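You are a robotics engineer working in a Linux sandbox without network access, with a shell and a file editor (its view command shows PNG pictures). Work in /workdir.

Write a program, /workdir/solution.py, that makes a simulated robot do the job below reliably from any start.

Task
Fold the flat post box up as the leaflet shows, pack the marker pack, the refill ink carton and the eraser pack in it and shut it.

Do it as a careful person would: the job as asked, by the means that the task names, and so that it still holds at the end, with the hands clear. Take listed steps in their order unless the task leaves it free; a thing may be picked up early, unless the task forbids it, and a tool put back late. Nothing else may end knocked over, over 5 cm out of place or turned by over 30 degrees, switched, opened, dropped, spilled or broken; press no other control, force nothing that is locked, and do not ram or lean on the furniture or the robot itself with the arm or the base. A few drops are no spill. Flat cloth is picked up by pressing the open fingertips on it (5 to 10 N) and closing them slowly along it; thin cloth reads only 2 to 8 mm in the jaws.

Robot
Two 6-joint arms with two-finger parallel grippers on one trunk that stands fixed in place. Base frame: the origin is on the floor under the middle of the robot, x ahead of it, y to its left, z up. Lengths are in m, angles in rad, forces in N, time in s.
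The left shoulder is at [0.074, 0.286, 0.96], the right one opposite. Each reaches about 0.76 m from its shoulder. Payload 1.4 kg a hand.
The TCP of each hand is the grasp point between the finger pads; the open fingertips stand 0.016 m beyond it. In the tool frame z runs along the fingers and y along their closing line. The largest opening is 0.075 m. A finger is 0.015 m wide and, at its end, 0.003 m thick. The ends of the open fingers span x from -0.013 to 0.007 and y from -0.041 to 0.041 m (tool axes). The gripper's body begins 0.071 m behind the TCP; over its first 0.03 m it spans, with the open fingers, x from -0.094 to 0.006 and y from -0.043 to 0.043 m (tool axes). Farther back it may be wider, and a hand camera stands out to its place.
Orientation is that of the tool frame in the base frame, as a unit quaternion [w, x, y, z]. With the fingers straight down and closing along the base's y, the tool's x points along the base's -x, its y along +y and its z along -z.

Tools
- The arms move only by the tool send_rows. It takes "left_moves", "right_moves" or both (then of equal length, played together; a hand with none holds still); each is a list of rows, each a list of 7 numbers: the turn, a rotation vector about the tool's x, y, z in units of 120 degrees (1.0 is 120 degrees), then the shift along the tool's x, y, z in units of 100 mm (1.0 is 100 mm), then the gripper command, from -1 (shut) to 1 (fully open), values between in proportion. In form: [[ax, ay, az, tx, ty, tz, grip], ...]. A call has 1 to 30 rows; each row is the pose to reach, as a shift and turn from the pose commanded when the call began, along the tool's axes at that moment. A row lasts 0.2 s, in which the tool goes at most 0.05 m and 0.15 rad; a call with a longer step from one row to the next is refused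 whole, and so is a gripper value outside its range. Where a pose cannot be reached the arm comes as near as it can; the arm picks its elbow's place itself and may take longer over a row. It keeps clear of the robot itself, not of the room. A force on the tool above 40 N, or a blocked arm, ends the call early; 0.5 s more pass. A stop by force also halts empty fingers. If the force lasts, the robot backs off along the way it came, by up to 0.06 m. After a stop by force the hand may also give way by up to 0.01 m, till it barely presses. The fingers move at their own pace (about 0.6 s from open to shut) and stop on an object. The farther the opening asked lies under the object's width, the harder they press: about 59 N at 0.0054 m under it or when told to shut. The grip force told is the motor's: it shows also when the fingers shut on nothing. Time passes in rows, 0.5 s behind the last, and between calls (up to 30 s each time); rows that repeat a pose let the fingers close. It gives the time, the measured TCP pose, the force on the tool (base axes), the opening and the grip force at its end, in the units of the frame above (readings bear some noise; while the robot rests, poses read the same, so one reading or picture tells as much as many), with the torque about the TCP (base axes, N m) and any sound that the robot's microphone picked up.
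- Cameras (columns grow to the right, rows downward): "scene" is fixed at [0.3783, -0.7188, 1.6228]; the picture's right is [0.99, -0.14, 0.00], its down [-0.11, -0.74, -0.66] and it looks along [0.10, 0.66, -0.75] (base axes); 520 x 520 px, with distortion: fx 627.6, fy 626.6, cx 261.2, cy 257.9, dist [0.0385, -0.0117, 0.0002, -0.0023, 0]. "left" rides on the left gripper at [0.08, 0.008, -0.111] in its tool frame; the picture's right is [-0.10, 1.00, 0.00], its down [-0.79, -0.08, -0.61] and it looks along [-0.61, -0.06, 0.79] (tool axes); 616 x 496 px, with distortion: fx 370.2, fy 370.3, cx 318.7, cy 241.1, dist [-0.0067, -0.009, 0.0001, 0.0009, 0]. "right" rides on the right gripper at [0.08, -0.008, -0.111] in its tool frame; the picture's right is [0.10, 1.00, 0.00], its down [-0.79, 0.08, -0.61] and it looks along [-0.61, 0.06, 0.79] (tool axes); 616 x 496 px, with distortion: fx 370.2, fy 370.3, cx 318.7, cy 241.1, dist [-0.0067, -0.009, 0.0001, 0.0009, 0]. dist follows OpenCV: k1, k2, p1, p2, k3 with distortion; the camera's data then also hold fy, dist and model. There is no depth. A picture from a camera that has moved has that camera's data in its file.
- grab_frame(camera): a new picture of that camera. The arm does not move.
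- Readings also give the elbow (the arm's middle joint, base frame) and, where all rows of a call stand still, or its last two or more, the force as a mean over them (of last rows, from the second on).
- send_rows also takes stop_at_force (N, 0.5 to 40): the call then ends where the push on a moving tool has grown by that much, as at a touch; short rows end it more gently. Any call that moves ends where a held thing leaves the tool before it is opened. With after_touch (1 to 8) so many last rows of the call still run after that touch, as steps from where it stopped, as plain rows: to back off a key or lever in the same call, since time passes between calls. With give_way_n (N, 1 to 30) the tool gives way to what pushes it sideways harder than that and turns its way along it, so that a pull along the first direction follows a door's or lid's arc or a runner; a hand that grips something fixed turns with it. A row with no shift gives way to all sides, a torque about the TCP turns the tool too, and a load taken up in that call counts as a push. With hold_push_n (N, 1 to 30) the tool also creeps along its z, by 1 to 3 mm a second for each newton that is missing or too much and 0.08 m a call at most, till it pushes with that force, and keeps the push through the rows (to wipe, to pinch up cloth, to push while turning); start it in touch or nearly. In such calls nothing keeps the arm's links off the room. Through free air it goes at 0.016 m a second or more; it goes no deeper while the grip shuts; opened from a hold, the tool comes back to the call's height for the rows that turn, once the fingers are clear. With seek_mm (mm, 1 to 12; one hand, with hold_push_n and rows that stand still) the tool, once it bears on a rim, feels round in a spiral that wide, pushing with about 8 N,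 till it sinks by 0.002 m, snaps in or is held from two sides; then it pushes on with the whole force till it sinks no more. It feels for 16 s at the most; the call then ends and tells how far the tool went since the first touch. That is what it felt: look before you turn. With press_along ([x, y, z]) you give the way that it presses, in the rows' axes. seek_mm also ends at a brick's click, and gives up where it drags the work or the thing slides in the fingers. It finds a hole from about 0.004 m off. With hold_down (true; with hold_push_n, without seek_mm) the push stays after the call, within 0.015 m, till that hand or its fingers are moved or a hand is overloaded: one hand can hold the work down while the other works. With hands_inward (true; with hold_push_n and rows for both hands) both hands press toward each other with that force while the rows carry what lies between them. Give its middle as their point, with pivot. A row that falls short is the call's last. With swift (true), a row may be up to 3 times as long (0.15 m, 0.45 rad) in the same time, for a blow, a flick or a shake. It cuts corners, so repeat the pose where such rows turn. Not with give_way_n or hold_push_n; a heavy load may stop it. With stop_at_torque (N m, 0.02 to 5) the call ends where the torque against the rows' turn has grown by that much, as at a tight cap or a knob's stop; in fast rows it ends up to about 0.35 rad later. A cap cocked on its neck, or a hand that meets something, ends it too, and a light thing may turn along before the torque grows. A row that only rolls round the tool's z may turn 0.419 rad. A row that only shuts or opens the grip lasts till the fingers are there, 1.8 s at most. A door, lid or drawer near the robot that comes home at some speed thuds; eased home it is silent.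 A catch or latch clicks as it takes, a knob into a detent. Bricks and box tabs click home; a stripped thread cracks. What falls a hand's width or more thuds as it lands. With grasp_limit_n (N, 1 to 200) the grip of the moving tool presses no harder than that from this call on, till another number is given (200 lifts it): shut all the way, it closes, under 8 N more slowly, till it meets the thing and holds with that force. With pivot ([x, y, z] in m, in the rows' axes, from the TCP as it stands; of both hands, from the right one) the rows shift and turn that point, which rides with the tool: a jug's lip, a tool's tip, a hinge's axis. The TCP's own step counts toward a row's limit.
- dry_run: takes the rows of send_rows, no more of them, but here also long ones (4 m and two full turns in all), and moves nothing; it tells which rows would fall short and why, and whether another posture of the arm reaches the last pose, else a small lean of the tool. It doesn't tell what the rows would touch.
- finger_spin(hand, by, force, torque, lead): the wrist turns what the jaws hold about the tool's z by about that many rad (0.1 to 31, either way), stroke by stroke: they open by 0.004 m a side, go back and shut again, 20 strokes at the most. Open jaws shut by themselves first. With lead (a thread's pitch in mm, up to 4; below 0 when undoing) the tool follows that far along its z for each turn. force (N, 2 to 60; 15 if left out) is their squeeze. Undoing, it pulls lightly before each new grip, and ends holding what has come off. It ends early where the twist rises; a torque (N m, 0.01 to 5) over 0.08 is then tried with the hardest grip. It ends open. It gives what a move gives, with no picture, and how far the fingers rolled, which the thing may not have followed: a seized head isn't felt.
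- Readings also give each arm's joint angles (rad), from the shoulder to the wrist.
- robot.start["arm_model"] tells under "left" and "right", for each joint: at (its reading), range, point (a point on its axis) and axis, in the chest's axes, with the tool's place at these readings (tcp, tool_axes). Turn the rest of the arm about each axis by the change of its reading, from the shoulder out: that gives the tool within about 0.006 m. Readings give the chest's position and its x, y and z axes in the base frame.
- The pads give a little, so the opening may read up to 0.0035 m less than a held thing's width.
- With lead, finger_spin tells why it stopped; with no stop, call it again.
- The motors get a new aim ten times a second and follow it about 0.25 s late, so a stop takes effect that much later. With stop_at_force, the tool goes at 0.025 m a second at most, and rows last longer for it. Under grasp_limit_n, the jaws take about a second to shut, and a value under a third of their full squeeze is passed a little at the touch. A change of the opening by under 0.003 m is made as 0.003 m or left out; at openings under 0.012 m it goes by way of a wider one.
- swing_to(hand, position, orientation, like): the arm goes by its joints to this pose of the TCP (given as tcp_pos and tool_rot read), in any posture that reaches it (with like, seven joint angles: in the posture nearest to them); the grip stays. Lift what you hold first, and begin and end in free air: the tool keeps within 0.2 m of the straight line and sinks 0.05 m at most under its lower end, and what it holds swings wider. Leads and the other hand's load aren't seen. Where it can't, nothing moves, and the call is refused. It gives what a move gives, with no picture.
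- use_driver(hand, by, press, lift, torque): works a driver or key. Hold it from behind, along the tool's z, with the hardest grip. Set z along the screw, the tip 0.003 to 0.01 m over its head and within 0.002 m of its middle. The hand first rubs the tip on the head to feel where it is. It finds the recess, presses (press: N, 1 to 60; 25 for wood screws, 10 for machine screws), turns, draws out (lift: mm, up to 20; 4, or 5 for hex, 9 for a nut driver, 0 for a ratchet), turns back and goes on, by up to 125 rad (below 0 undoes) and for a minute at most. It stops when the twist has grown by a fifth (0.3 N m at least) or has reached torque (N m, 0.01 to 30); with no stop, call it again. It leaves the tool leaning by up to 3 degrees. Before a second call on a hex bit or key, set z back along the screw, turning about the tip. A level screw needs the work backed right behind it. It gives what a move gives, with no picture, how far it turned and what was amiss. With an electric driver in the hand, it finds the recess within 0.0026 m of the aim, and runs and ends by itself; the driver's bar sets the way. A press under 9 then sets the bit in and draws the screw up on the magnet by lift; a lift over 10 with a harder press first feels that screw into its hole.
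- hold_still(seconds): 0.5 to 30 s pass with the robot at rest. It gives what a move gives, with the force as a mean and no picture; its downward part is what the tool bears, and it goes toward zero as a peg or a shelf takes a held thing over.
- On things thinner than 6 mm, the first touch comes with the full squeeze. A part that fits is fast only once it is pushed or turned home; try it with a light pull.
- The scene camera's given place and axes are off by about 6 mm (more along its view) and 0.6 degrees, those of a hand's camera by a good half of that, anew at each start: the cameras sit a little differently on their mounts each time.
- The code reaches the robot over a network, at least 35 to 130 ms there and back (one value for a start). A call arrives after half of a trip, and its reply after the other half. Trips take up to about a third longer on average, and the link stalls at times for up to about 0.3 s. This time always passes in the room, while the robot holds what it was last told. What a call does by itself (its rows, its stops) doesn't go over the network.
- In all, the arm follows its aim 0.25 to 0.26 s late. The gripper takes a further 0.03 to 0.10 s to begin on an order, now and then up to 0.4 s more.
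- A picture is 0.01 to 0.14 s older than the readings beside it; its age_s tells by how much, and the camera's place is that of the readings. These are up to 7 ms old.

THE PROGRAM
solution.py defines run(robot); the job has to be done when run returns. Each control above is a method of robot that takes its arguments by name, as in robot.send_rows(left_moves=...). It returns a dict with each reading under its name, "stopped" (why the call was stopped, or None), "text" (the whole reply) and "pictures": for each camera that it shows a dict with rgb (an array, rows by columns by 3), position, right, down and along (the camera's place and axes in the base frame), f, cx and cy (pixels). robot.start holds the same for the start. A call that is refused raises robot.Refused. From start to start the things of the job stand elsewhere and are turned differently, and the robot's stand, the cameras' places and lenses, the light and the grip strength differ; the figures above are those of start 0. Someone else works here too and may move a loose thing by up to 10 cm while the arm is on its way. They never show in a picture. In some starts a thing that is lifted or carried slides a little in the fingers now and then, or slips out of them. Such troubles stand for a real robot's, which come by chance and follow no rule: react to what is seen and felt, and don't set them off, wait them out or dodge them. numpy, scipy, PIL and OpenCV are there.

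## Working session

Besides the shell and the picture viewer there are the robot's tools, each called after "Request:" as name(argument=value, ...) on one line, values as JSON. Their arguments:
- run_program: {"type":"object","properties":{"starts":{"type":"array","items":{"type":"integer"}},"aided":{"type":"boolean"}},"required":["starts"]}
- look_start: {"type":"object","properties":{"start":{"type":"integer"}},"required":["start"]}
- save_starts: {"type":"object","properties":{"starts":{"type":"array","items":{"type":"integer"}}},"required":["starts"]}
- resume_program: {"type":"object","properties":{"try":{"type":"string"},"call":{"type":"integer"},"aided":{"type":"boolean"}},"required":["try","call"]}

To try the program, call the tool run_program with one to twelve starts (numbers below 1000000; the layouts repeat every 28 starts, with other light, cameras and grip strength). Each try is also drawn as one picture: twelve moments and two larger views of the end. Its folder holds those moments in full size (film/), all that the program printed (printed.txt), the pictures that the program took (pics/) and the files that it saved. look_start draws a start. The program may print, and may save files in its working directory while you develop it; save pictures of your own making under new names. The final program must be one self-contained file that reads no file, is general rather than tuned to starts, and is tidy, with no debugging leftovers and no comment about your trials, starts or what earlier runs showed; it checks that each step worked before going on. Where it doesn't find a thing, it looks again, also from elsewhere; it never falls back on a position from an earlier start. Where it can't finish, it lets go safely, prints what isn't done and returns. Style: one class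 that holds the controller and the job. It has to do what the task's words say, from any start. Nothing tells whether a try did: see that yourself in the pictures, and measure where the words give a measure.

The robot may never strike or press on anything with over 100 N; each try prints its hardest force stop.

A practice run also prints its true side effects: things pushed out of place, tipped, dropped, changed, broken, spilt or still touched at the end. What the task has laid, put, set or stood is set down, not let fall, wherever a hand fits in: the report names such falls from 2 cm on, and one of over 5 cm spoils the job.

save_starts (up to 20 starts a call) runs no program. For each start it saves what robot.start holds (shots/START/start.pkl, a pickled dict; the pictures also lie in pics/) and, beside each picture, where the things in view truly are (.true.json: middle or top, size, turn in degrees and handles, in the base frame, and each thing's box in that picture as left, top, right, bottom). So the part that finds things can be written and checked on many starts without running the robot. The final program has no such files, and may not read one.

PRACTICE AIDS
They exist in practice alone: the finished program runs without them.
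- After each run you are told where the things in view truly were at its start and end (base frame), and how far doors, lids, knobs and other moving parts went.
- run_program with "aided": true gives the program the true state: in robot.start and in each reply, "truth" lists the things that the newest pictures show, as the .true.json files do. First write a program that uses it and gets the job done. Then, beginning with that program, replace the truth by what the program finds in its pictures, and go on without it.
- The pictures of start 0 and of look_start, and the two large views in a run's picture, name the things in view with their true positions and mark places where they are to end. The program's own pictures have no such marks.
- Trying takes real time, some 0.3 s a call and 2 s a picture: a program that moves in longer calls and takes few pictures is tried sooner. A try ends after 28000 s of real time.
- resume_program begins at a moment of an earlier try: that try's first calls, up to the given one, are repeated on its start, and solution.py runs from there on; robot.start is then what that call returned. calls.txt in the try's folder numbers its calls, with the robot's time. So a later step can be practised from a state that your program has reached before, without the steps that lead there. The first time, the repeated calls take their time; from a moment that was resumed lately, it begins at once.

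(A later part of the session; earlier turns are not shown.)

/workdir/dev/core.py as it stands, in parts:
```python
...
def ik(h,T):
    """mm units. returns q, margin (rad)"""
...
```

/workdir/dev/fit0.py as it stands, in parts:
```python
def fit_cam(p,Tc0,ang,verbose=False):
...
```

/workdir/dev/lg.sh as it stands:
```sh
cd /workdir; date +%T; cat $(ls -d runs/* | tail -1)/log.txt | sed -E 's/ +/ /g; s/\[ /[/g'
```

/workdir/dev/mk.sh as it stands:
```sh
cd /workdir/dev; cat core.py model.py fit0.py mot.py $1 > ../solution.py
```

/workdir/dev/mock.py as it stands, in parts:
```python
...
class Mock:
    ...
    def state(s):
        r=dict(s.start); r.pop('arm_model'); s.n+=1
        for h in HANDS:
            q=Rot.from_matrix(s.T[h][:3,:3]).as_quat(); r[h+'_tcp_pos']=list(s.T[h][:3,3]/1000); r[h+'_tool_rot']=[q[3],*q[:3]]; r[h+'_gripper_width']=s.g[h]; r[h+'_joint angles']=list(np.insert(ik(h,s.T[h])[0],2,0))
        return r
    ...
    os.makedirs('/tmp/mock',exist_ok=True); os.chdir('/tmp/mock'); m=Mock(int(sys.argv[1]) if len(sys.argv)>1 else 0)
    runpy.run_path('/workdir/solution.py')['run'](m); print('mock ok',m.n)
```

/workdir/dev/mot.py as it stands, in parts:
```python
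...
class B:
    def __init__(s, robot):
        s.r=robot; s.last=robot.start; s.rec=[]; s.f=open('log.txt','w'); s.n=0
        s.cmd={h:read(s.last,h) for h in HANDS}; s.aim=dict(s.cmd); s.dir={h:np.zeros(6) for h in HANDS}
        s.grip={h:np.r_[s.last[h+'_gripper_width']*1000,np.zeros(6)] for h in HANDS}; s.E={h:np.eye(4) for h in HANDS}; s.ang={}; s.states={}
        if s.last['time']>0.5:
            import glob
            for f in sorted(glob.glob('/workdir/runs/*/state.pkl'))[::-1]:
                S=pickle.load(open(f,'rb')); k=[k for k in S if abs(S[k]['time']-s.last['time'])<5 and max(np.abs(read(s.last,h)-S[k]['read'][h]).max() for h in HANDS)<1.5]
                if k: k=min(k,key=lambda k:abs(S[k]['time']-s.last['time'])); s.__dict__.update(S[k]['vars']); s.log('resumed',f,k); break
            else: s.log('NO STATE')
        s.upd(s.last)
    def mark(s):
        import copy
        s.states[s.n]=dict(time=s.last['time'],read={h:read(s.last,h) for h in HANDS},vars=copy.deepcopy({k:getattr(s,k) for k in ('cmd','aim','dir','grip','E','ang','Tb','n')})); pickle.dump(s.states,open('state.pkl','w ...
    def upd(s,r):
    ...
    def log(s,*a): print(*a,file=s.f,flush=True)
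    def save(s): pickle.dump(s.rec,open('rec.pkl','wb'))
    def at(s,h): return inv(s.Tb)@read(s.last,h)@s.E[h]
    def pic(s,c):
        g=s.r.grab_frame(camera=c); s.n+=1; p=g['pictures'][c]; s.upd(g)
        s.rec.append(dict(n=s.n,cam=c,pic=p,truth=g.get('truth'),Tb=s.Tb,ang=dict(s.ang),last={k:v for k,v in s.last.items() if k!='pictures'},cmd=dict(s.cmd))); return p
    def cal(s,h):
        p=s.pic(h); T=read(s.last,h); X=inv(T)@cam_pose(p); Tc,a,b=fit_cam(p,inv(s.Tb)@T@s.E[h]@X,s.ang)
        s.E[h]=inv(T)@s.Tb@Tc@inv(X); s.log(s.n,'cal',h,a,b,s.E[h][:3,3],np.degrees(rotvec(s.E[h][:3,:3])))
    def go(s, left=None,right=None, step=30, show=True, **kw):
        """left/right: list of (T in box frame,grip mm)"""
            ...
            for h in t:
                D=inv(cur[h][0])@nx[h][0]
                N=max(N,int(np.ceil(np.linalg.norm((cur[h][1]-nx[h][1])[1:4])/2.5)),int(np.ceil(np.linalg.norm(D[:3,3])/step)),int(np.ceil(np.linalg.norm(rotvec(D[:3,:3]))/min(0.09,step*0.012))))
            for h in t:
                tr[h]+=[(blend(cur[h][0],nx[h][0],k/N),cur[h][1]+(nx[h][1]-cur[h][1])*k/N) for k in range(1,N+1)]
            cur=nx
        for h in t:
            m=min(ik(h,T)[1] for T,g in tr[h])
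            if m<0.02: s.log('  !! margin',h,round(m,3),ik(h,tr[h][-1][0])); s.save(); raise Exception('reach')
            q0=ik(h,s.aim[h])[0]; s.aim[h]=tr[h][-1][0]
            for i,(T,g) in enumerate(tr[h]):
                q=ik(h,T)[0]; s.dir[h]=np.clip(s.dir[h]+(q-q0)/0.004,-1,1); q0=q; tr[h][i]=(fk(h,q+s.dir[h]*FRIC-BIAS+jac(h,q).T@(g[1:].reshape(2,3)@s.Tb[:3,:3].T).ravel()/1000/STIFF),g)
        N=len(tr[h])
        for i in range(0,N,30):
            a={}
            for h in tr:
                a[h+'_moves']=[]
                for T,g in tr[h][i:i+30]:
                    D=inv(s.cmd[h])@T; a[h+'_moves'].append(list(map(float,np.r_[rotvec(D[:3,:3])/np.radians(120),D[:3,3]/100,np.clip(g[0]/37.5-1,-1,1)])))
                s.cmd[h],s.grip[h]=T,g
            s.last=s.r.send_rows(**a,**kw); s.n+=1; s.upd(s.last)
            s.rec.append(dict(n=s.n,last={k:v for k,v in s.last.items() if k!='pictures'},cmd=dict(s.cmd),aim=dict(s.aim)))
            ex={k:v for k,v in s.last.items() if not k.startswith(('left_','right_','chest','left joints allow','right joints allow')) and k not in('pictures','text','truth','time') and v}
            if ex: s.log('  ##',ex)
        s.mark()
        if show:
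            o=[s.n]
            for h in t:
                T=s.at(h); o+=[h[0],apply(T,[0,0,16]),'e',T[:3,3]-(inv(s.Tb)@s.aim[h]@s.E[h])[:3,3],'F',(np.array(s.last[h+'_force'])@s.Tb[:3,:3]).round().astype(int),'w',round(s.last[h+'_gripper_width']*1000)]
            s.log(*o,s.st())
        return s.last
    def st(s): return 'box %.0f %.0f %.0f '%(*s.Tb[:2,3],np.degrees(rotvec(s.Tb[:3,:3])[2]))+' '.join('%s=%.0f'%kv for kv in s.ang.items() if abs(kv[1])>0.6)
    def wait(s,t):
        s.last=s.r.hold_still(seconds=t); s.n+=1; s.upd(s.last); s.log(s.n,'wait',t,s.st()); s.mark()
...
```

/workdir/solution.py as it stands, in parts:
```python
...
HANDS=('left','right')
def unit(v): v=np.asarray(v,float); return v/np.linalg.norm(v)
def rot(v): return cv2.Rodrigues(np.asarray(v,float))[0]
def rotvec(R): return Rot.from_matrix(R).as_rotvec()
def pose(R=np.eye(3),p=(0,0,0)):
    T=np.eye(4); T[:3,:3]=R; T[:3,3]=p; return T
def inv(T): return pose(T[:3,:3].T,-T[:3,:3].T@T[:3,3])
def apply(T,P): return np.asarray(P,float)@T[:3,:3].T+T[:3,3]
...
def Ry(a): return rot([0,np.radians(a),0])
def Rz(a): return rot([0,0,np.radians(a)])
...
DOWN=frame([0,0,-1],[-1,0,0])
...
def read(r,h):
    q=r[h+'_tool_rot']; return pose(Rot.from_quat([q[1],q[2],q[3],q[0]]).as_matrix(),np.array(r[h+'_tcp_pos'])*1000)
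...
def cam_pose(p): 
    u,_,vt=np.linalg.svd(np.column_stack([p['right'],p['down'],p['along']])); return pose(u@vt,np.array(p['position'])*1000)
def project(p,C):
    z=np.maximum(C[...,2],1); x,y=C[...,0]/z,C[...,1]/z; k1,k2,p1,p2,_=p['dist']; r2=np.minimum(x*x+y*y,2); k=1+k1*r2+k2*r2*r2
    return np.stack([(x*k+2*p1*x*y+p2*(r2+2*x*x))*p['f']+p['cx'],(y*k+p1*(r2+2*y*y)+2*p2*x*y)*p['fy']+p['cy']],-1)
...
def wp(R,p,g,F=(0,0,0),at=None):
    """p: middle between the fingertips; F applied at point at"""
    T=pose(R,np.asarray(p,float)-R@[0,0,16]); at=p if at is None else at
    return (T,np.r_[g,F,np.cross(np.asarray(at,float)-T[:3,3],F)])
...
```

```bash
cd /workdir/dev; cat >> fit0.py <<'EOF'
FINGER=np.array([(-31.1,0,-19),(-6.1,0,16),(7,0,16),(7,2.7,16),(7,7.5,-11),(7,21.7,-45)])
def fit_fingers(p,X,g=75):
    from scipy.optimize import least_squares
    P=[];Q=[]
    for s in (-1,1):
        for a,b,n in zip(FINGER,FINGER[1:],(10,5,3,10,8)):
            for f in np.linspace(.15,.85,n) if n>3 else (.4,.5,.6): P.append((a+(b-a)*f+[0,g/2,0])*[1,s,1]); Q.append(unit(b-a)*[1,s,1]*s)
    P,Q=np.array(P),np.array(Q); Xi=inv(X); ds=np.zeros(3); im=cv2.GaussianBlur(p['rgb'][...,0].astype('f4'),(0,0),.7)
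    for rng in (24,16,10,6,4,3,2):
        x=project(p,apply(Xi,P-ds)); t=project(p,apply(Xi,P+Q-ds))-x; n=np.c_[t[:,1],-t[:,0]]/np.linalg.norm(t,axis=1)[:,None]
        d=np.arange(-rng-1,rng+1.01,.25); G=(x[:,None]+d[None,:,None]*n[:,None]).astype('f4')
        pr=cv2.remap(im,G[...,0],G[...,1],cv2.INTER_CUBIC); y=x+n*d[4:-4][(pr[:,8:]-pr[:,:-8]).argmax(1)][:,None]
        r=least_squares(lambda d:((project(p,apply(Xi,P-d))-y)*n).sum(1),ds,loss='soft_l1',f_scale=rng/6); ds=r.x
    return ds,np.median(np.abs(r.fun))
EOF
python3 - <<'EOF'
s=open('mot.py').read()
s=s.replace("s.ang={}; s.states={}","s.ang={}; s.states={}; s.X={h:inv(read(s.last,h))@cam_pose(s.last['pictures'][h]) for h in HANDS if s.last['time']<.5}; s.Xt={}")
s=s.replace("'Tb','n')","'Tb','n','X','Xt')")
a=s.index("    def cal(s,h):"); b=s.index("    def go(")
s=s[:a]+'''    def cal(s,h,show=0):
        p=s.pic(h); T=cam_pose(p)@inv(s.X[h])
        if h not in s.Xt: d,e=fit_fingers(p,s.X[h],s.last[h+'_gripper_width']*1000); s.Xt[h]=pose(p=d)@s.X[h]; s.log('fingers',h,d,round(e,2))
        X=s.Xt[h]; Tc,a,b=fit_cam(p,inv(s.Tb)@T@s.E[h]@X,s.ang); E=inv(T)@s.Tb@Tc@inv(X); D=inv(s.E[h])@E; s.E[h]=E; s.mark()
        if show or np.linalg.norm(D[:3,3])>4: s.log(s.n,'cal',h,a,b,s.E[h][:3,3],np.degrees(rotvec(s.E[h][:3,:3])))
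'''+s[b:]
s=s.replace("if ex: s.log('  ##',ex)","if ex: s.log('  ##',ex)\n            if s.last['stopped'] or any('out of reach' in k for k in ex): s.save(); raise Exception('stopped')")
s=s.replace("if m<0.02: s.log","if m<-0.01: s.log")
s+='''def wp(R,p,g,F=(0,0,0),at=None,x=0):
    """p: middle between the fingertips; F applied at point at"""
    T=pose(R,np.asarray(p,float)-R@[x,0,16]); at=p if at is None else at
    return (T,np.r_[g,F,np.cross(np.asarray(at,float)-T[:3,3],F)])
Z=np.array([0,0,1.])
def drag(b,h,at,az,goal,press=12):
    R=Rz(az)@DOWN; P=np.array([*at,2.8]); T0=b.Tb; G=pose(Rz(goal[2]),[goal[0],goal[1],740])
    b.go(**{h:wp(R,P+Z*50,75)},show=0); b.cal(h)
    w=wp(R,P,75,-Z*press); b.go(**{h:[wp(R,P+Z*4,75),w]},step=12,show=0)
    b.go(**{h:(inv(b.Tb)@G@w[0],w[1])},step=12,show=0); b.pic(h); b.log('dragged',apply(b.at(h),[0,0,16]),b.st())
    b.go(**{h:[(inv(b.Tb)@b.aim[h]@b.E[h],wp(R,P,75)[1]),wp(R,P+Z*40,75)]},step=12,show=0); b.pic(h); b.log(b.n,'  let go',b.st())
'''
open('mot.py','w').write(s)
EOF
cat > e4.py <<'EOF'
def fold1(b,h,name,H,out,L,az,pitch=0,press=30,top=60,over=150):
    o=np.array([*out,0.]); H=np.array([*H,1.4]); ax=np.cross(o,Z); x=7 if pitch else 0
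    def W(i,t,g,F,share=1,dz=0):
        t=np.radians(t); R=rot(ax*t)@Rz(az)@Ry(-pitch)@DOWN; I=H-o*i+Z*(1.4+dz+2.7*np.sin(t)); y=o*np.cos(t)+Z*np.sin(t)
        return wp(R,I+y*g/2,g,-Z*F,I+y*g*(1-share),x)
    def lift(i,a):
        a=np.radians(a); e=np.array([i+L*np.cos(a)+1.4*np.sin(a),L*np.sin(a)-1.4*np.cos(a)-1.4-2*np.sin(a)]); return W(i,np.degrees(np.arctan2(e[1],e[0])),np.hypot(*e),press)
    i0=75-3-L
    for k in range(4):
        b.go(**{h:W(i0,-2,75,0,dz=30)},show=0); b.cal(h)
        if b.ang.get(name,0)>25: break
        b.go(**{h:[W(i0,-2,75,0,dz=3),W(i0,-2,75,press,.75),W(i0-5,-2.3,67,press,.75),W(i0-5,-2.3,67,press,.75)]+[lift(i0-5-d,a) for a,d in ((3,3),(9,6),(16,8),(24,10),(32,11),(top,12))]},step=10,show=0)
        b.pic(h); b.log('   ',name,k,'->',round(b.ang[name]),apply(b.at(h),[0,0,16]),b.last[h+'_gripper_width'],b.last[h+'_grip_force'],b.last[h+'_force'])
        T,g=lift(i0-17,top); b.go(**{h:[W(i0-17,top*.8,62,10),W(i0-17,0,62,10),W(i0-17,0,62,0,dz=3)]},step=10,show=0)
    b.log(b.n,'   rest',b.st())
    b.go(**{h:[W(5,0,60,0,dz=3),W(5,0,60,10),W(4,8,45,10),W(3,8,30,10),W(2,5,15,8),W(1.4,0,4,3),W(1.4,0,4,0,dz=20),W(1.4,0,0,0,dz=20),W(1.4,0,0,0,dz=20)]},step=10,show=0)
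    b.pic(h); b.log(b.n,'   closed',b.st())
    def turn(a,g,F,r=22):
        Q=rot(ax*np.radians(a-90)); return wp(Q@Rz(az)@Ry(-pitch)@DOWN,H+Q@Z*r,g,-Z*F,H+Q@Z*L*(a>135),x)
    b.go(**{h:[turn(90,0,5),turn(110,0,5),turn(130,0,5),turn(over,0,16 if 'side' in name else 5)]},step=10)
    b.pic(h); b.log(b.n,'   over',b.st())
    b.go(**{h:[turn(130,0,3),turn(110,0,3),turn(90,0,2),turn(90,30,0),turn(90,30,0),turn(90,30,0,70)]},step=15,show=0)
    b.pic(h); b.log(b.n,'   rest',b.st())
def run(robot):
    b=B(robot)
    drag(b,'left',(-20,30),-10,(380,210,0))
    fold1(b,'left','sideR',(0,-91.5),(0,-1),48.3,0)
    fold1(b,'left','sideL',(-20,91.5),(0,1),48.3,0,pitch=15)
    fold1(b,'left','wingR',(170,-86.8),(0,-1),40.8,0,pitch=25,over=158)
    fold1(b,'left','wingL',(170,86.8),(0,1),40.8,0,pitch=30,over=158)
    b.save()
EOF
cat > /tmp/ed.py <<'EOF'
s=open('/workdir/dev/mock.py').read()
s=s.replace("    runpy.run_path('/workdir/solution.py')['run'](m)","""    G={}; exec(compile(open('/workdir/solution.py').read(),'solution.py','exec'),G)
    def cal(b,h,show=0): pass
    def upd(b,r):
        if not hasattr(b,'Tb'): b.Tb=G['true_state'](r['truth'])[0]; b.ang={k:0 for k in G['HINGES']}
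    d0=G['drag']
    def drag(b,h,at,az,goal,**k): d0(b,h,at,az,goal,**k); b.Tb=pose(Rz(goal[2]),[goal[0],goal[1],740])
    G['B'].cal=cal; G['B'].upd=upd; G['drag']=drag; G['run'](m)""")
open('/workdir/dev/mock.py','w').write(s)
EOF
python3 /tmp/ed.py; sh mk.sh e4.py; python3 mock.py 0 2>&1| tail -8; tail -3 /tmp/mock/log.txt
```

```text
mock ok 102
99 l [169.5  61.  -14. ] e [ -6.6  -1.9 -24.3] F [0 2 0] w 0 box 380 210 0 
100    over box 380 210 0 
102    rest box 380 210 0 
```

Request:
run_program(starts=[0], aided=true)

```text
start 0: the program crashed; ended at 74 s after 34 calls; force stops 1, the hardest at 41 N; side effects: post box is still touched; post box right side is still touched; picture: runs/016_start0/film.png
truly, at the start (base frame, m): flat post box middle [0.441, 0.028, 0.741], turned -80.0 degrees; marker pack middle [0.481, -0.239, 0.758], turned 106.0 degrees; flat post box inside top [0.442, 0.029, 0.743], turned -80.0 degrees; refill ink carton middle [0.568, -0.238, 0.76], turned 99.0 degrees; eraser pack middle [0.639, -0.19, 0.757], turned 111.0 degrees; flat post box inner wall middle [0.303, 0.005, 0.741], turned to -0.0 degrees (shut 90.0, open 0.0); flat post box wall top middle [0.329, 0.009, 0.741], turned to -0.0 degrees (shut 90.0, open 0.0); flat post box front wall middle [0.356, 0.014, 0.741], turned to -0.0 degrees (shut 90.0, open 0.0); flat post box left front ear middle [0.335, 0.128, 0.741], turned to -0.0 degrees (shut 90.0, open 0.0); flat post box right front ear middle [0.374, -0.1, 0.741], turned to -0.0 degrees (shut 90.0, open 0.0); flat post box left side middle [0.421, 0.142, 0.741], turned to 0.0 degrees (shut 90.0, open 0.0); flat post box right side middle [0.46, -0.086, 0.741], turned to 0.0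 degrees (shut 90.0, open 0.0); flat post box back wall middle [0.525, 0.043, 0.741], turned to -0.0 degrees (shut 90.0, open 0.0); flat post box left back ear middle [0.505, 0.156, 0.741], turned to 0.0 degrees (shut 90.0, open 0.0); flat post box right back ear middle [0.544, -0.071, 0.741], turned to 0.0 degrees (shut 90.0, open 0.0); flat post box lid middle [0.605, 0.056, 0.741], turned to -0.0 degrees (shut 90.0, open 0.0)
truly, at the end (base frame, m): flat post box middle [0.393, 0.208, 0.743], turned -99.0 degrees; marker pack middle [0.481, -0.239, 0.758], turned 106.0 degrees; flat post box inside top [0.395, 0.208, 0.744], turned -99.0 degrees; refill ink carton middle [0.568, -0.238, 0.76], turned 99.0 degrees; eraser pack middle [0.639, -0.19, 0.757], turned 111.0 degrees; flat post box right side middle [0.381, 0.133, 0.762], turned to 130.4 degrees (shut 90.0, open 0.0); flat post box right back ear middle [0.466, 0.119, 0.761], turned to -0.6 degrees (shut 90.0, open 0.0); flat post box right front ear middle [0.295, 0.147, 0.763], turned to -0.2 degrees (shut 90.0, open 0.0); flat post box front wall middle [0.309, 0.222, 0.744], turned to 0.3 degrees (shut 90.0, open 0.0); flat post box back wall middle [0.478, 0.194, 0.742], turned to 0.6 degrees (shut 90.0, open 0.0); flat post box wall top middle [0.282, 0.226, 0.744], turned to -0.1 degrees (shut 90.0, open 0.0); flat post box inner wall middle [0.255, 0.23, 0.745], turned to -0.0 degrees (shut 90.0, open 0.0); flat post box right lid wing middle [0.543, 0.078, 0.743], turned to 0.1 degrees (shut 90.0, open 0.0); flat post box lid middle [0.558, 0.181, 0.742], turned to -0.0 degrees (shut 90.0, open 0.0); flat post box left side middle [0.412, 0.322, 0.742], turned to 1.0 degrees (shut 90.0, open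 0.0); flat post box left back ear middle [0.496, 0.308, 0.742], turned to 0.8 degrees (shut 90.0, open 0.0)
truly, parts that move: flat post box inner wall turns from 90 (shut) to 0 (open) degrees: -0 at the start, -0 to -0 on the way, -0 at the end; flat post box wall top turns from 90 (shut) to 0 (open) degrees: -0 at the start, -0.1 to -0 on the way, -0.1 at the end; flat post box front wall turns from 90 (shut) to 0 (open) degrees: -0 at the start, -0 to 0.3 on the way, 0.3 at the end; flat post box left front ear turns from 90 (shut) to 0 (open) degrees: -0 at the start, -0 to 0.6 on the way, 0.6 at the end; flat post box right front ear turns from 90 (shut) to 0 (open) degrees: -0 at the start, -0.2 to -0 on the way, -0.2 at the end; flat post box left side turns from 90 (shut) to 0 (open) degrees: 0 at the start, 0 to 1.5 on the way, 1 at the end; flat post box right side turns from 90 (shut) to 0 (open) degrees: 0 at the start, 0 to 130.4 on the way, 130.4 at the end; flat post box back wall turns from 90 (shut) to 0 (open) degrees: -0 at the start, -0.4 to 0.6 on the way, 0.6 at the end
Traceback (most recent call last):
  File "solution.py", line 278, in run
    fold1(b,'left','sideR',(0,-91.5),(0,-1),48.3,0)
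    ~~~~~^^^^^^^^^^^^^^^^^^^^^^^^^^^^^^^^^^^^^^^^^^
  File "solution.py", line 271, in fold1
    b.go(**{h:[turn(90,0,5),turn(110,0,5),turn(130,0,5),turn(over,0,16 if 'side' in name else 5)]},step=10)
    ~~~~^^^^^^^^^^^^^^^^^^^^^^^^^^^^^^^^^^^^^^^^^^^^^^^^^^^^^^^^^^^^^^^^^^^^^^^^^^^^^^^^^^^^^^^^^^^^^^^^^^^
  File "solution.py", line 227, in go
    if s.last['stopped'] or any('out of reach' in k for k in ex): s.save(); raise Exception('stopped')
                                                                            ^^^^^^^^^^^^^^^^^^^^^^^^^^
Exception: stopped
```

```bash
sh /workdir/dev/lg.sh
```

```text
09:50:34
fingers left [3.4 1.4 1.7] 0.24
2 cal left 111 345 [3.2 -5.3 -0.1] [1.1 -2.7 2.3]
dragged [-22.6 53.9 3.9] box 392 169 -8 
7 let go box 391 173 -8 
 sideR 0 -> 1 [-4.9 -97.2 23.6] 0.0508 0.1 [2.1, 4.0, 30.2]
 sideR 1 -> 1 [-4.6 -97.6 25.6] 0.0489 0.1 [2.9, 2.6, 28.5]
 sideR 2 -> 5 [-4.8 -99.1 25.9] 0.0497 0.0 [0.9, 2.2, 29.6]
 sideR 3 -> 71 [-3.8 -99.7 26.1] 0.0489 0.1 [0.1, 1.6, 28.0]
31 rest box 394 181 -8 sideR=33
33 closed box 396 183 -8 sideL=2 sideR=85 tilt=5
 ## {'stopped': 'stopped in row 15 (left hand): the force on the tool passed its limit at 41 N (the readings are from after the stop); the commanded pose is now the measured one', 'stops so far': '1, the hardest at 41 N', 'stopped in row 15 (left hand)': 'the force on the tool passed its limit at 41 N (the readings are from after the stop); the commanded pose is now the measured one'}
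```

```bash
cd /workdir; ls runs/016_start0 runs/016_start0/film; rm -f v/a.png; python3 - <<'EOF'
exec(open('dev/core.py').read())
rec=pickle.load(open('runs/016_start0/rec.pkl','rb')); r=rec[-1]; print(r['last']['text'][:900]); Tb=[x for x in rec if 'Tb' in x][-1]['Tb']
print(inv(Tb)@r['aim']['left'], ik('left',r['aim']['left'])[0].round(3).tolist(), ik('left',r['cmd']['left'])[0].round(3).tolist())
im=cv2.imread('runs/016_start0/film.png'); print(im.shape)
EOF
```

```text
runs/016_start0:
calls.txt
film
film.png
log.txt
pics
printed.txt
rec.pkl
solution.py
state.pkl

runs/016_start0/film:
00_0s.png
01_9s.png
02_20s.png
03_26s.png
04_34s.png
05_40s.png
06_47s.png
07_53s.png
08_61s.png
09_67s.png
10_74s.png
11_74s.png
time: 73.8
left_tcp_pos: [0.3814, 0.131, 0.7615]
left_tool_rot: [-0.084, 0.052, 0.93, -0.354]
left_force: [-0.1, -0.1, 1.7]
left_ft_torque: [0.43, -0.34, 0.09]
left_gripper_width: 0.0022
left_grip_force: 58.9
left_joint angles: [0.169, 0.899, 0.0, 1.665, 0.688, 0.833, 0.016]
left_elbow: [0.283, 0.2621, 1.1243]
right_tcp_pos: [0.2211, -0.5048, 1.0253]
right_tool_rot: [0.002, 0.002, 1.0, -0.006]
right_force: [0.2, 1.0, 0.5]
right_ft_torque: [0.01, -0.03, 0.03]
right_gripper_width: 0.075
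right_grip_force: 0.0
right_joint angles: [-0.78, 0.072, 0.0, 1.571, 1.489, 1.578, -0.777]
right_elbow: [0.0879, -0.3269, 1.2229]
left joints allow a turn about the tool's z of: [2.094, -2.094]
chest position: [-0.0001, -0.0, 0.9599]
chest axes: [[1.0, 0.0, 0.0001], [0.0, 1.0, 0.0001], [-0.0001, -0.0001, 1.0]]
stops so far: 1, the hardest at 41 N
stopped in row 15 (left hand): the force on the tool passed i
[[ -1.   -0.   -0.    1.1]
 [  0.    0.5  -0.9 -55. ]
 [  0.1  -0.9  -0.5  15.2]
 [  0.    0.    0.    1. ]] [0.098, 1.018, 1.628, 0.661, 0.551, -0.131] [0.093, 1.097, 1.64, 0.638, 0.679, -0.194]
(1000, 1280, 3)
```

```bash
cd /workdir; python3 -c "
import cv2
im=cv2.imread('runs/016_start0/film/11_74s.png'); print(im.shape); cv2.imwrite('v/a.png',im)"
```

```text
(400, 640, 3)
```

View /workdir/v/a.png

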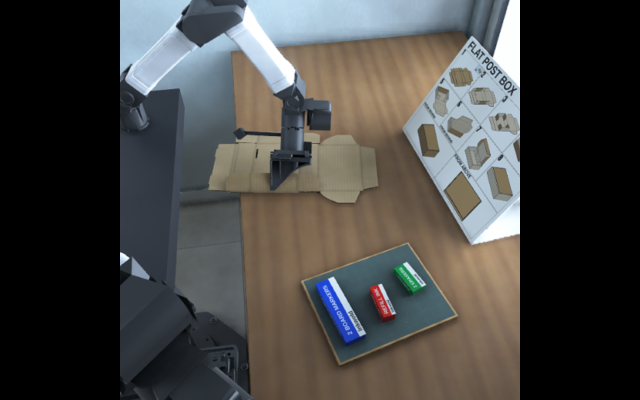

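```bash
cd /workdir/dev; python3 - <<'EOF'
s=open('e4.py').read()
s=s.replace("def W(i,t,g,F,share=1,dz=0):","def W(i,t,g,F,share=1,dz=0,N=0):").replace("return wp(R,I+y*g/2,g,-Z*F,","return wp(R,I+y*g/2,g,-Z*F-o*N,")
s=s.replace("np.hypot(*e),press)","np.hypot(*e),press,N=push*(a<.7))").replace("top=60,","push=12,top=60,")
s=s.replace("W(i0,-2,75,press,.75),W(i0-5,-2.3,67,press,.75),W(i0-5,-2.3,67,press,.75)]","W(i0,-2,75,press,.7),W(i0-5,-2.3,67,press,.7),W(i0-5,-2.3,67,press,.7,N=push)]")
s=s.replace("W(2,5,15,8),W(1.4,0,4,3),W(1.4,0,4,0,dz=20),W(1.4,0,0,0,dz=20),W(1.4,0,0,0,dz=20)]","W(3,5,16,8),W(3,0,16,0),W(3,0,16,0,dz=22),W(0,0,0,0,dz=22),W(0,0,0,0,dz=22)]")
s=s.replace("    drag(b,'left',(-20,30),-10,(380,210,0))\n","    drag(b,'left',(20,30),-10,(400,120,10),press=5)\n    drag(b,'left',(20,0),0,(380,210,0),press=22)\n")
open('e4.py','w').write(s)
s=open('mot.py').read()
s=s.replace("b.log('dragged',apply(b.at(h),[0,0,16]),b.st())","b.log('dragged',apply(b.at(h),[0,0,16]),b.last[h+'_force'],b.st())")
open('mot.py','w').write(s)
EOF
sh mk.sh e4.py; python3 mock.py 0 2>&1| tail -8
```

```text
mock ok 116
```

Request:
run_program(starts=[0], aided=true)

```text
start 0: the program crashed; ended at 86 s after 43 calls; force stops 0; side effects: post box left side is still touched; picture: runs/017_start0/film.png
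truly, at the start (base frame, m): flat post box middle [0.441, 0.028, 0.741], turned -80.0 degrees; marker pack middle [0.481, -0.239, 0.758], turned 106.0 degrees; flat post box inside top [0.442, 0.029, 0.743], turned -80.0 degrees; refill ink carton middle [0.568, -0.238, 0.76], turned 99.0 degrees; eraser pack middle [0.639, -0.19, 0.757], turned 111.0 degrees; flat post box inner wall middle [0.303, 0.005, 0.741], turned to -0.0 degrees (shut 90.0, open 0.0); flat post box wall top middle [0.329, 0.009, 0.741], turned to -0.0 degrees (shut 90.0, open 0.0); flat post box front wall middle [0.356, 0.014, 0.741], turned to -0.0 degrees (shut 90.0, open 0.0); flat post box left front ear middle [0.335, 0.128, 0.741], turned to -0.0 degrees (shut 90.0, open 0.0); flat post box right front ear middle [0.374, -0.1, 0.741], turned to -0.0 degrees (shut 90.0, open 0.0); flat post box left side middle [0.421, 0.142, 0.741], turned to 0.0 degrees (shut 90.0, open 0.0); flat post box right side middle [0.46, -0.086, 0.741], turned to 0.0 degrees (shut 90.0, open 0.0); flat post box back wall middle [0.525, 0.043, 0.741], turned to -0.0 degrees (shut 90.0, open 0.0); flat post box left back ear middle [0.505, 0.156, 0.741], turned to 0.0 degrees (shut 90.0, open 0.0); flat post box right back ear middle [0.544, -0.071, 0.741], turned to 0.0 degrees (shut 90.0, open 0.0); flat post box lid middle [0.605, 0.056, 0.741], turned to -0.0 degrees (shut 90.0, open 0.0)
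truly, at the end (base frame, m): flat post box middle [0.402, 0.212, 0.742], turned -89.0 degrees; marker pack middle [0.481, -0.239, 0.758], turned 106.0 degrees; flat post box inside top [0.404, 0.212, 0.743], turned -89.0 degrees; refill ink carton middle [0.568, -0.238, 0.76], turned 99.0 degrees; eraser pack middle [0.639, -0.19, 0.757], turned 111.0 degrees; flat post box left side middle [0.401, 0.312, 0.765], turned to 70.1 degrees (shut 90.0, open 0.0); flat post box left front ear middle [0.314, 0.31, 0.765], turned to 0.8 degrees (shut 90.0, open 0.0); flat post box left back ear middle [0.486, 0.312, 0.765], turned to 0.6 degrees (shut 90.0, open 0.0); flat post box front wall middle [0.316, 0.211, 0.742], turned to 0.1 degrees (shut 90.0, open 0.0); flat post box back wall middle [0.488, 0.213, 0.742], turned to -0.0 degrees (shut 90.0, open 0.0); flat post box wall top middle [0.289, 0.211, 0.742], turned to -0.1 degrees (shut 90.0, open 0.0); flat post box inner wall middle [0.262, 0.21, 0.742], turned to -0.0 degrees (shut 90.0, open 0.0); flat post box left lid wing middle [0.57, 0.318, 0.742], turned to 0.9 degrees (shut 90.0, open 0.0); flat post box right side middle [0.403, 0.114, 0.765], turned to 73.9 degrees (shut 90.0, open 0.0); flat post box lid middle [0.568, 0.214, 0.742], turned to 0.0 degrees (shut 90.0, open 0.0); flat post box right front ear middle [0.316, 0.112, 0.764], turned to -1.6 degrees (shut 90.0, open 0.0)
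truly, parts that move: flat post box inner wall turns from 90 (shut) to 0 (open) degrees: -0 at the start, -0 to -0 on the way, -0 at the end; flat post box wall top turns from 90 (shut) to 0 (open) degrees: -0 at the start, -0.1 to -0 on the way, -0.1 at the end; flat post box front wall turns from 90 (shut) to 0 (open) degrees: -0 at the start, -0 to 0.4 on the way, 0.1 at the end; flat post box left front ear turns from 90 (shut) to 0 (open) degrees: -0 at the start, -0 to 0.9 on the way, 0.8 at the end; flat post box right front ear turns from 90 (shut) to 0 (open) degrees: -0 at the start, -11.6 to 0.1 on the way, -1.6 at the end; flat post box left side turns from 90 (shut) to 0 (open) degrees: 0 at the start, 0 to 70.1 on the way, 70.1 at the end; flat post box right side turns from 90 (shut) to 0 (open) degrees: 0 at the start, 0 to 141.7 on the way, 73.9 at the end; flat post box back wall turns from 90 (shut) to 0 (open) degrees: -0 at the start, -0.1 to 0.1 on the way, -0 at the end
Traceback (most recent call last):
  File "solution.py", line 280, in run
    fold1(b,'left','sideL',(-20,91.5),(0,1),48.3,0,pitch=15)
    ~~~~~^^^^^^^^^^^^^^^^^^^^^^^^^^^^^^^^^^^^^^^^^^^^^^^^^^^
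  File "solution.py", line 267, in fold1
    b.go(**{h:[W(5,0,60,0,dz=3),W(5,0,60,10),W(4,8,45,10),W(3,8,30,10),W(3,5,16,8),W(3,0,16,0),W(3,0,16,0,dz=22),W(0,0,0,0,dz=22),W(0,0,0,0,dz=22)]},step=10,show=0)
    ~~~~^^^^^^^^^^^^^^^^^^^^^^^^^^^^^^^^^^^^^^^^^^^^^^^^^^^^^^^^^^^^^^^^^^^^^^^^^^^^^^^^^^^^^^^^^^^^^^^^^^^^^^^^^^^^^^^^^^^^^^^^^^^^^^^^^^^^^^^^^^^^^^^^^^^^^^^^^^^^
  File "solution.py", line 227, in go
    if s.last['stopped'] or any('out of reach' in k for k in ex): s.save(); raise Exception('stopped')
                                                                            ^^^^^^^^^^^^^^^^^^^^^^^^^^
Exception: stopped
```

```bash
sh /workdir/dev/lg.sh
```

```text
09:59:03
fingers left [3.4 1.4 1.7] 0.25
2 cal left 99 280 [2.7 -4.9 0. ] [1. -2.5 2.1]
dragged [16.6 54.9 4.9] [6.3, -3.8, 2.0] box 418 87 11 
7 let go box 418 88 11 
9 cal left 69 239 [-22.5 -4.9 -1. ] [1.1 -3.4 1.5]
dragged [12. 8.2 7.9] [5.8, -8.5, 15.6] box 408 165 4 
14 let go box 403 184 3 
16 cal left 79 210 [-6.4 -3.9 -0.5] [2.3 -0.6 2.1]
 sideR 0 -> 22 [-2.9 -100. 21.3] 0.0483 0.0 [2.5, 2.4, 27.8]
22 cal left 91 206 [3.3 -5.6 -0.6] [1.5 -2. 2.2]
 sideR 1 -> 78 [-3.1 -95.8 22.4] 0.0485 0.0 [3.2, 3.8, 29.5]
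28 rest box 403 187 2 sideR=39
30 closed box 404 189 2 sideL=2 sideR=84 tilt=5
31 l [0.7 -89.4 9.4] e [0. 3.7 -1.8] F [4 -4 21] w 3 box 403 210 2 fearR=-9 sideL=1 sideR=141 bearL=1 bearR=-9
32 over box 403 210 2 fearR=-12 sideL=1 sideR=142 bearL=1 bearR=-12
34 rest box 402 217 2 fearR=-2 sideL=1 sideR=75 bearL=1 bearR=-2
36 cal left 91 262 [-0.2 1. -5. ] [0.1 -2.8 2.1]
 sideL 0 -> 62 [-14.7 99.2 26.5] 0.0484 0.0 [3.0, -1.9, 24.3]
42 rest box 402 218 2 fearL=1 fearR=-2 sideL=28 sideR=74 bearR=-2 wingL=1
 ## {'stopped': 'stopped in row 14 (left hand): the held thing left the tool; the commanded pose is now the measured one', 'stopped in row 14 (left hand)': 'the held thing left the tool; the commanded pose is now the measured one'}
```

```bash
cd /workdir/dev; python3 - <<'EOF'
s=open('mot.py').read()
s=s.replace("        for i in range(0,N,30):\n            a={}","        i=0\n        while i<N:\n            a={}")
s=s.replace("""if ex: s.log('  ##',ex)
            if s.last['stopped'] or any('out of reach' in k for k in ex): s.save(); raise Exception('stopped')""","""if 'held thing' in (s.last['stopped'] or ''):
                k=int(s.last['stopped'].split()[3]); s.log('  (slip stop row',k,')'); i+=k; s.cmd.update({h:read(s.last,h) for h in tr}); continue
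            if ex: s.log('  ##',str({k:v for k,v in ex.items() if not k.startswith('stopped in')})[:400])
            if s.last['stopped'] or any('out of reach' in k for k in ex): s.save(); raise Exception('stopped')
            i+=30""")
s+='''def turn(H,out,az,pitch,a,g,F=0,r=22,L=0):
    o=np.array([*out,0.]); H=np.array([*H,1.4]); Q=rot(np.cross(o,Z)*np.radians(a-90)); return wp(Q@Rz(az)@Ry(-pitch)@DOWN,H+Q@Z*r,g,-Z*F,H+Q@Z*L,7 if pitch else 0)
'''
open('mot.py','w').write(s)
EOF
cat > e5.py <<'EOF'
def run(robot):
    b=B(robot); h='left'
    t=lambda *a,**k: turn((-20,91.5),(0,1),0,15,*a,**k)
    def side(v,z,g): return wp(Ry(-15)@DOWN,[-20,v,z],g,x=7)
    b.pic(h); b.log(b.st())
    def cycle(a,dwell=0,F=5,L=0):
        b.go(left=[t(90,50),t(90,0),t(90,0),t(90,0,5)]+[t(x,0,5) for x in np.linspace(90,a,4)[1:]]+[t(a,0,F,L=L)],step=12,show=0)
        b.pic(h); m=b.ang['sideL']
        if dwell: b.wait(dwell); b.pic(h)
        b.go(left=[t(x,0,2) for x in np.linspace(a,90 if a>90 else 50,3)]+[t(90 if a>90 else 50,60)]*2,step=12,show=0); b.pic(h); b.log(b.n,'cycle',a,dwell,'max',m,'rest',b.st())
    b.go(left=[side(100,24,60)]*2,step=8,show=0)
    cycle(125); cycle(125); cycle(125,30); cycle(35); cycle(125); cycle(150,5,22,48)
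    b.go(left=side(100,90,60),show=0)
    b.save()
EOF
sh mk.sh e5.py; python3 mock.py 0 2>&1| tail -3; tail -3 ../runs/017_start0/calls.txt | cut -c1-150
```

```text
    if m<-0.01: s.log('  !! margin',h,round(m,3),ik(h,tr[h][-1][0])); s.save(); raise Exception('reach')
                                                                                ^^^^^^^^^^^^^^^^^^^^^^^^
Exception: reach
41 82.0 s send_rows
42 82.0 s grab_frame
43 85.8 s send_rows
```

Request:
resume_program(try="017_start0", call=43, aided=true)

```text
start 0: the program ran to its end; ended at 174 s after 31 calls; force stops 0; side effects: none; picture: runs/018_start0/film.png
truly, at the start (base frame, m): flat post box middle [0.441, 0.028, 0.741], turned -80.0 degrees; marker pack middle [0.481, -0.239, 0.758], turned 106.0 degrees; flat post box inside top [0.442, 0.029, 0.743], turned -80.0 degrees; refill ink carton middle [0.568, -0.238, 0.76], turned 99.0 degrees; eraser pack middle [0.639, -0.19, 0.757], turned 111.0 degrees; flat post box inner wall middle [0.303, 0.005, 0.741], turned to -0.0 degrees (shut 90.0, open 0.0); flat post box wall top middle [0.329, 0.009, 0.741], turned to -0.0 degrees (shut 90.0, open 0.0); flat post box front wall middle [0.356, 0.014, 0.741], turned to -0.0 degrees (shut 90.0, open 0.0); flat post box left front ear middle [0.335, 0.128, 0.741], turned to -0.0 degrees (shut 90.0, open 0.0); flat post box right front ear middle [0.374, -0.1, 0.741], turned to -0.0 degrees (shut 90.0, open 0.0); flat post box left side middle [0.421, 0.142, 0.741], turned to 0.0 degrees (shut 90.0, open 0.0); flat post box right side middle [0.46, -0.086, 0.741], turned to 0.0 degrees (shut 90.0, open 0.0); flat post box back wall middle [0.525, 0.043, 0.741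], turned to -0.0 degrees (shut 90.0, open 0.0); flat post box left back ear middle [0.505, 0.156, 0.741], turned to 0.0 degrees (shut 90.0, open 0.0); flat post box right back ear middle [0.544, -0.071, 0.741], turned to 0.0 degrees (shut 90.0, open 0.0); flat post box lid middle [0.605, 0.056, 0.741], turned to -0.0 degrees (shut 90.0, open 0.0)
truly, at the end (base frame, m): flat post box middle [0.405, 0.179, 0.742], turned -88.0 degrees; marker pack middle [0.481, -0.239, 0.758], turned 106.0 degrees; flat post box inside top [0.406, 0.18, 0.743], turned -88.0 degrees; refill ink carton middle [0.568, -0.238, 0.76], turned 99.0 degrees; eraser pack middle [0.639, -0.19, 0.757], turned 111.0 degrees; flat post box left side middle [0.401, 0.293, 0.751], turned to 23.9 degrees (shut 90.0, open 0.0); flat post box left front ear middle [0.313, 0.289, 0.752], turned to 0.8 degrees (shut 90.0, open 0.0); flat post box left back ear middle [0.486, 0.296, 0.751], turned to 0.6 degrees (shut 90.0, open 0.0); flat post box front wall middle [0.319, 0.176, 0.742], turned to 0.0 degrees (shut 90.0, open 0.0); flat post box wall top middle [0.292, 0.175, 0.742], turned to -0.1 degrees (shut 90.0, open 0.0); flat post box back wall middle [0.49, 0.183, 0.741], turned to -0.0 degrees (shut 90.0, open 0.0); flat post box inner wall middle [0.265, 0.174, 0.742], turned to -0.0 degrees (shut 90.0, open 0.0); flat post box right side middle [0.408, 0.081, 0.765], turned to 73.7 degrees (shut 90.0, open 0.0); flat post box left lid wing middle [0.57, 0.29, 0.742], turned to 1.0 degrees (shut 90.0, open 0.0); flat post box right front ear middle [0.321, 0.077, 0.764], turned to -1.6 degrees (shut 90.0, open 0.0); flat post box lid middle [0.571, 0.185, 0.742], turned to 0.0 degrees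 (shut 90.0, open 0.0)
truly, parts that move: flat post box inner wall turns from 90 (shut) to 0 (open) degrees: -0 at the start, -0 to -0 on the way, -0 at the end; flat post box wall top turns from 90 (shut) to 0 (open) degrees: -0 at the start, -0.1 to -0 on the way, -0.1 at the end; flat post box front wall turns from 90 (shut) to 0 (open) degrees: -0 at the start, -0 to 0.4 on the way, 0 at the end; flat post box left front ear turns from 90 (shut) to 0 (open) degrees: -0 at the start, -0 to 0.9 on the way, 0.8 at the end; flat post box right front ear turns from 90 (shut) to 0 (open) degrees: -0 at the start, -11.6 to 0.1 on the way, -1.6 at the end; flat post box left side turns from 90 (shut) to 0 (open) degrees: 0 at the start, 0 to 70.1 on the way, 23.9 at the end; flat post box right side turns from 90 (shut) to 0 (open) degrees: 0 at the start, 0 to 141.7 on the way, 73.7 at the end; flat post box back wall turns from 90 (shut) to 0 (open) degrees: -0 at the start, -0.1 to 0.9 on the way, -0 at the end
```

```bash
sh /workdir/dev/lg.sh
```

```text
10:02:18
NO STATE
box 402 212 1 fearL=1 fearR=-2 sideL=70 sideR=74 wingL=1
6 cycle 125 0 max 19.6 rest box 411 159 9 fearL=1 fearR=-2 sideL=26 sideR=74 wingL=1
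10 cycle 125 0 max 26.5 rest box 411 159 9 fearL=1 fearR=-2 sideL=26 sideR=74 wingL=1 bearR=-2
13 wait 30 box 411 159 9 fearL=1 fearR=-2 sideL=26 sideR=74 wingL=1 bearR=-2
16 cycle 125 30 max 26.5 rest box 411 159 9 fearL=1 fearR=-2 sideL=26 sideR=74 wingL=1 bearR=-2
20 cycle 35 0 max 15.6 rest box 406 175 4 fearL=1 fearR=-2 sideL=10 sideR=74 back=1 wingL=1 tilt=4 bearR=-2
24 cycle 125 0 max 23.9 rest box 405 179 2 fearL=1 fearR=-2 sideL=24 sideR=74 wingL=1 bearR=-2
27 wait 5 box 405 179 2 fearL=1 fearR=-2 sideL=24 sideR=74 wingL=1 bearR=-2
30 cycle 150 5 max 23.9 rest box 405 179 2 fearL=1 fearR=-2 sideL=24 sideR=74 wingL=1 bearR=-2
```

```bash
cd /workdir/dev; cat > e5.py <<'EOF'
def run(robot):
    b=B(robot); h='left'
    t=lambda *a,**k: turn((0,-91.5),(0,-1),0,0,*a,**k)
    b.pic(h); b.log(b.st())
    def cycle(a,dwell=0,F=5,L=0):
        b.go(left=[t(90,60,0,70),t(85,60),t(85,0),t(85,0),t(90,0,5)]+[t(x,0,5) for x in np.linspace(90,a,4)[1:]]+[t(a,0,F,L=L)],step=12,show=0)
        b.pic(h); m=b.ang['sideR']; f=b.last['left_force']
        if dwell: b.wait(dwell); b.pic(h)
        b.go(left=[t(x,0,2) for x in np.linspace(a,90 if a>90 else 50,3)]+[t(90 if a>90 else 50,60)]*2,step=12,show=0); b.pic(h); b.log(b.n,'cycle',a,dwell,'max',m,f,'rest',b.st())
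    cycle(127); cycle(127,30); cycle(150,0,22,48); cycle(150,20,22,48)
    b.go(left=t(90,60,0,90),show=0)
    b.save()
EOF
sh mk.sh e5.py; python3 mock.py 0 2>&1| tail -3
```

```text
    if m<-0.01: s.log('  !! margin',h,round(m,3),ik(h,tr[h][-1][0])); s.save(); raise Exception('reach')
                                                                                ^^^^^^^^^^^^^^^^^^^^^^^^
Exception: reach
```

```bash
cd /workdir/dev; python3 - <<'EOF'
s=open('mock.py').read()
s=s.replace("    G['B'].cal=cal;","""    if len(sys.argv)>2:
        import glob
        S=pickle.load(open(glob.glob('/workdir/runs/%s*/state.pkl'%sys.argv[2])[0],'rb')); print(list(S)); S=S[int(sys.argv[3])]; m.T=dict(S['read']); m.start=m.state(); m.start.update(time=S['time'],arm_model=0)
    G['B'].cal=cal;""")
open('mock.py','w').write(s)
EOF
python3 mock.py 0 017 33 2>&1| tail -3; head -1 /tmp/mock/log.txt
```

```text
[1, 2, 3, 4, 6, 8, 9, 10, 11, 13, 15, 16, 18, 20, 21, 22, 24, 26, 27, 28, 29, 31, 33, 35, 36, 38, 40, 41, 42]
mock ok 25
resumed /workdir/runs/017_start0/state.pkl 33
```

Request:
resume_program(try="017_start0", call=33, aided=true)

```text
start 0: the program ran to its end; ended at 162 s after 24 calls; force stops 0; side effects: none; picture: runs/019_start0/film.png
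truly, at the start (base frame, m): flat post box middle [0.441, 0.028, 0.741], turned -80.0 degrees; marker pack middle [0.481, -0.239, 0.758], turned 106.0 degrees; flat post box inside top [0.442, 0.029, 0.743], turned -80.0 degrees; refill ink carton middle [0.568, -0.238, 0.76], turned 99.0 degrees; eraser pack middle [0.639, -0.19, 0.757], turned 111.0 degrees; flat post box inner wall middle [0.303, 0.005, 0.741], turned to -0.0 degrees (shut 90.0, open 0.0); flat post box wall top middle [0.329, 0.009, 0.741], turned to -0.0 degrees (shut 90.0, open 0.0); flat post box front wall middle [0.356, 0.014, 0.741], turned to -0.0 degrees (shut 90.0, open 0.0); flat post box left front ear middle [0.335, 0.128, 0.741], turned to -0.0 degrees (shut 90.0, open 0.0); flat post box right front ear middle [0.374, -0.1, 0.741], turned to -0.0 degrees (shut 90.0, open 0.0); flat post box left side middle [0.421, 0.142, 0.741], turned to 0.0 degrees (shut 90.0, open 0.0); flat post box right side middle [0.46, -0.086, 0.741], turned to 0.0 degrees (shut 90.0, open 0.0); flat post box back wall middle [0.525, 0.043, 0.741], turned to -0.0 degrees (shut 90.0, open 0.0); flat post box left back ear middle [0.505, 0.156, 0.741], turned to 0.0 degrees (shut 90.0, open 0.0); flat post box right back ear middle [0.544, -0.071, 0.741], turned to 0.0 degrees (shut 90.0, open 0.0); flat post box lid middle [0.605, 0.056, 0.741], turned to -0.0 degrees (shut 90.0, open 0.0)
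truly, at the end (base frame, m): flat post box middle [0.403, 0.243, 0.742], turned -96.0 degrees; marker pack middle [0.481, -0.239, 0.758], turned 106.0 degrees; flat post box inside top [0.405, 0.243, 0.743], turned -96.0 degrees; refill ink carton middle [0.568, -0.238, 0.76], turned 99.0 degrees; eraser pack middle [0.639, -0.19, 0.757], turned 111.0 degrees; flat post box right side middle [0.394, 0.152, 0.766], turned to 90.6 degrees (shut 90.0, open 0.0); flat post box right back ear middle [0.476, 0.134, 0.766], turned to -22.3 degrees (shut 90.0, open 0.0); flat post box right front ear middle [0.308, 0.149, 0.766], turned to -22.0 degrees (shut 90.0, open 0.0); flat post box back wall middle [0.488, 0.234, 0.742], turned to -0.0 degrees (shut 90.0, open 0.0); flat post box front wall middle [0.318, 0.251, 0.742], turned to 0.3 degrees (shut 90.0, open 0.0); flat post box wall top middle [0.29, 0.254, 0.742], turned to -0.1 degrees (shut 90.0, open 0.0); flat post box right lid wing middle [0.561, 0.122, 0.742], turned to 0.1 degrees (shut 90.0, open 0.0); flat post box inner wall middle [0.264, 0.257, 0.742], turned to -0.0 degrees (shut 90.0, open 0.0); flat post box lid middle [0.568, 0.226, 0.742], turned to 0.0 degrees (shut 90.0, open 0.0); flat post box left side middle [0.414, 0.358, 0.742], turned to 0.8 degrees (shut 90.0, open 0.0); flat post box left back ear middle [0.499, 0.349, 0.742], turned to 0.6 degrees (shut 90.0, open 0.0)
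truly, parts that move: flat post box inner wall turns from 90 (shut) to 0 (open) degrees: -0 at the start, -0 to -0 on the way, -0 at the end; flat post box wall top turns from 90 (shut) to 0 (open) degrees: -0 at the start, -0.1 to -0 on the way, -0.1 at the end; flat post box front wall turns from 90 (shut) to 0 (open) degrees: -0 at the start, -0 to 0.4 on the way, 0.3 at the end; flat post box left front ear turns from 90 (shut) to 0 (open) degrees: -0 at the start, -0 to -0 on the way, 0 at the end; flat post box right front ear turns from 90 (shut) to 0 (open) degrees: -0 at the start, -41.8 to 0.1 on the way, -22 at the end; flat post box left side turns from 90 (shut) to 0 (open) degrees: 0 at the start, 0 to 1.7 on the way, 0.8 at the end; flat post box right side turns from 90 (shut) to 0 (open) degrees: 0 at the start, 0 to 151.6 on the way, 90.6 at the end; flat post box back wall turns from 90 (shut) to 0 (open) degrees: -0 at the start, -0.3 to 0.1 on the way, -0 at the end
```

```bash
sh /workdir/dev/lg.sh
```

```text
10:24:47
resumed /workdir/runs/017_start0/state.pkl 33
box 402 217 2 fearR=-2 sideL=1 sideR=75 bearL=1 bearR=-2
38 cycle 127 0 max 127.2 [2.2, -0.5, 7.0] rest box 403 222 0 fearR=-2 sideL=1 sideR=75 bearR=-2
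41 wait 30 box 403 224 -1 fearR=-2 sideL=1 sideR=127 bearR=-2
44 cycle 127 30 max 126.9 [1.8, -0.1, 7.3] rest box 404 225 -1 fearR=-2 sideL=1 sideR=75 bearR=-2
49 cycle 150 0 max 149.4 [5.4, -1.1, 19.3] rest box 403 234 -4 fearR=-13 sideL=1 sideR=86 bearR=-14
53 wait 20 box 402 238 -5 fearR=-42 sideL=1 sideR=152 bearR=-42
56 cycle 150 20 max 150.1 [5.3, -0.5, 17.7] rest box 403 243 -6 fearR=-22 sideL=1 sideR=91 bearR=-22
```

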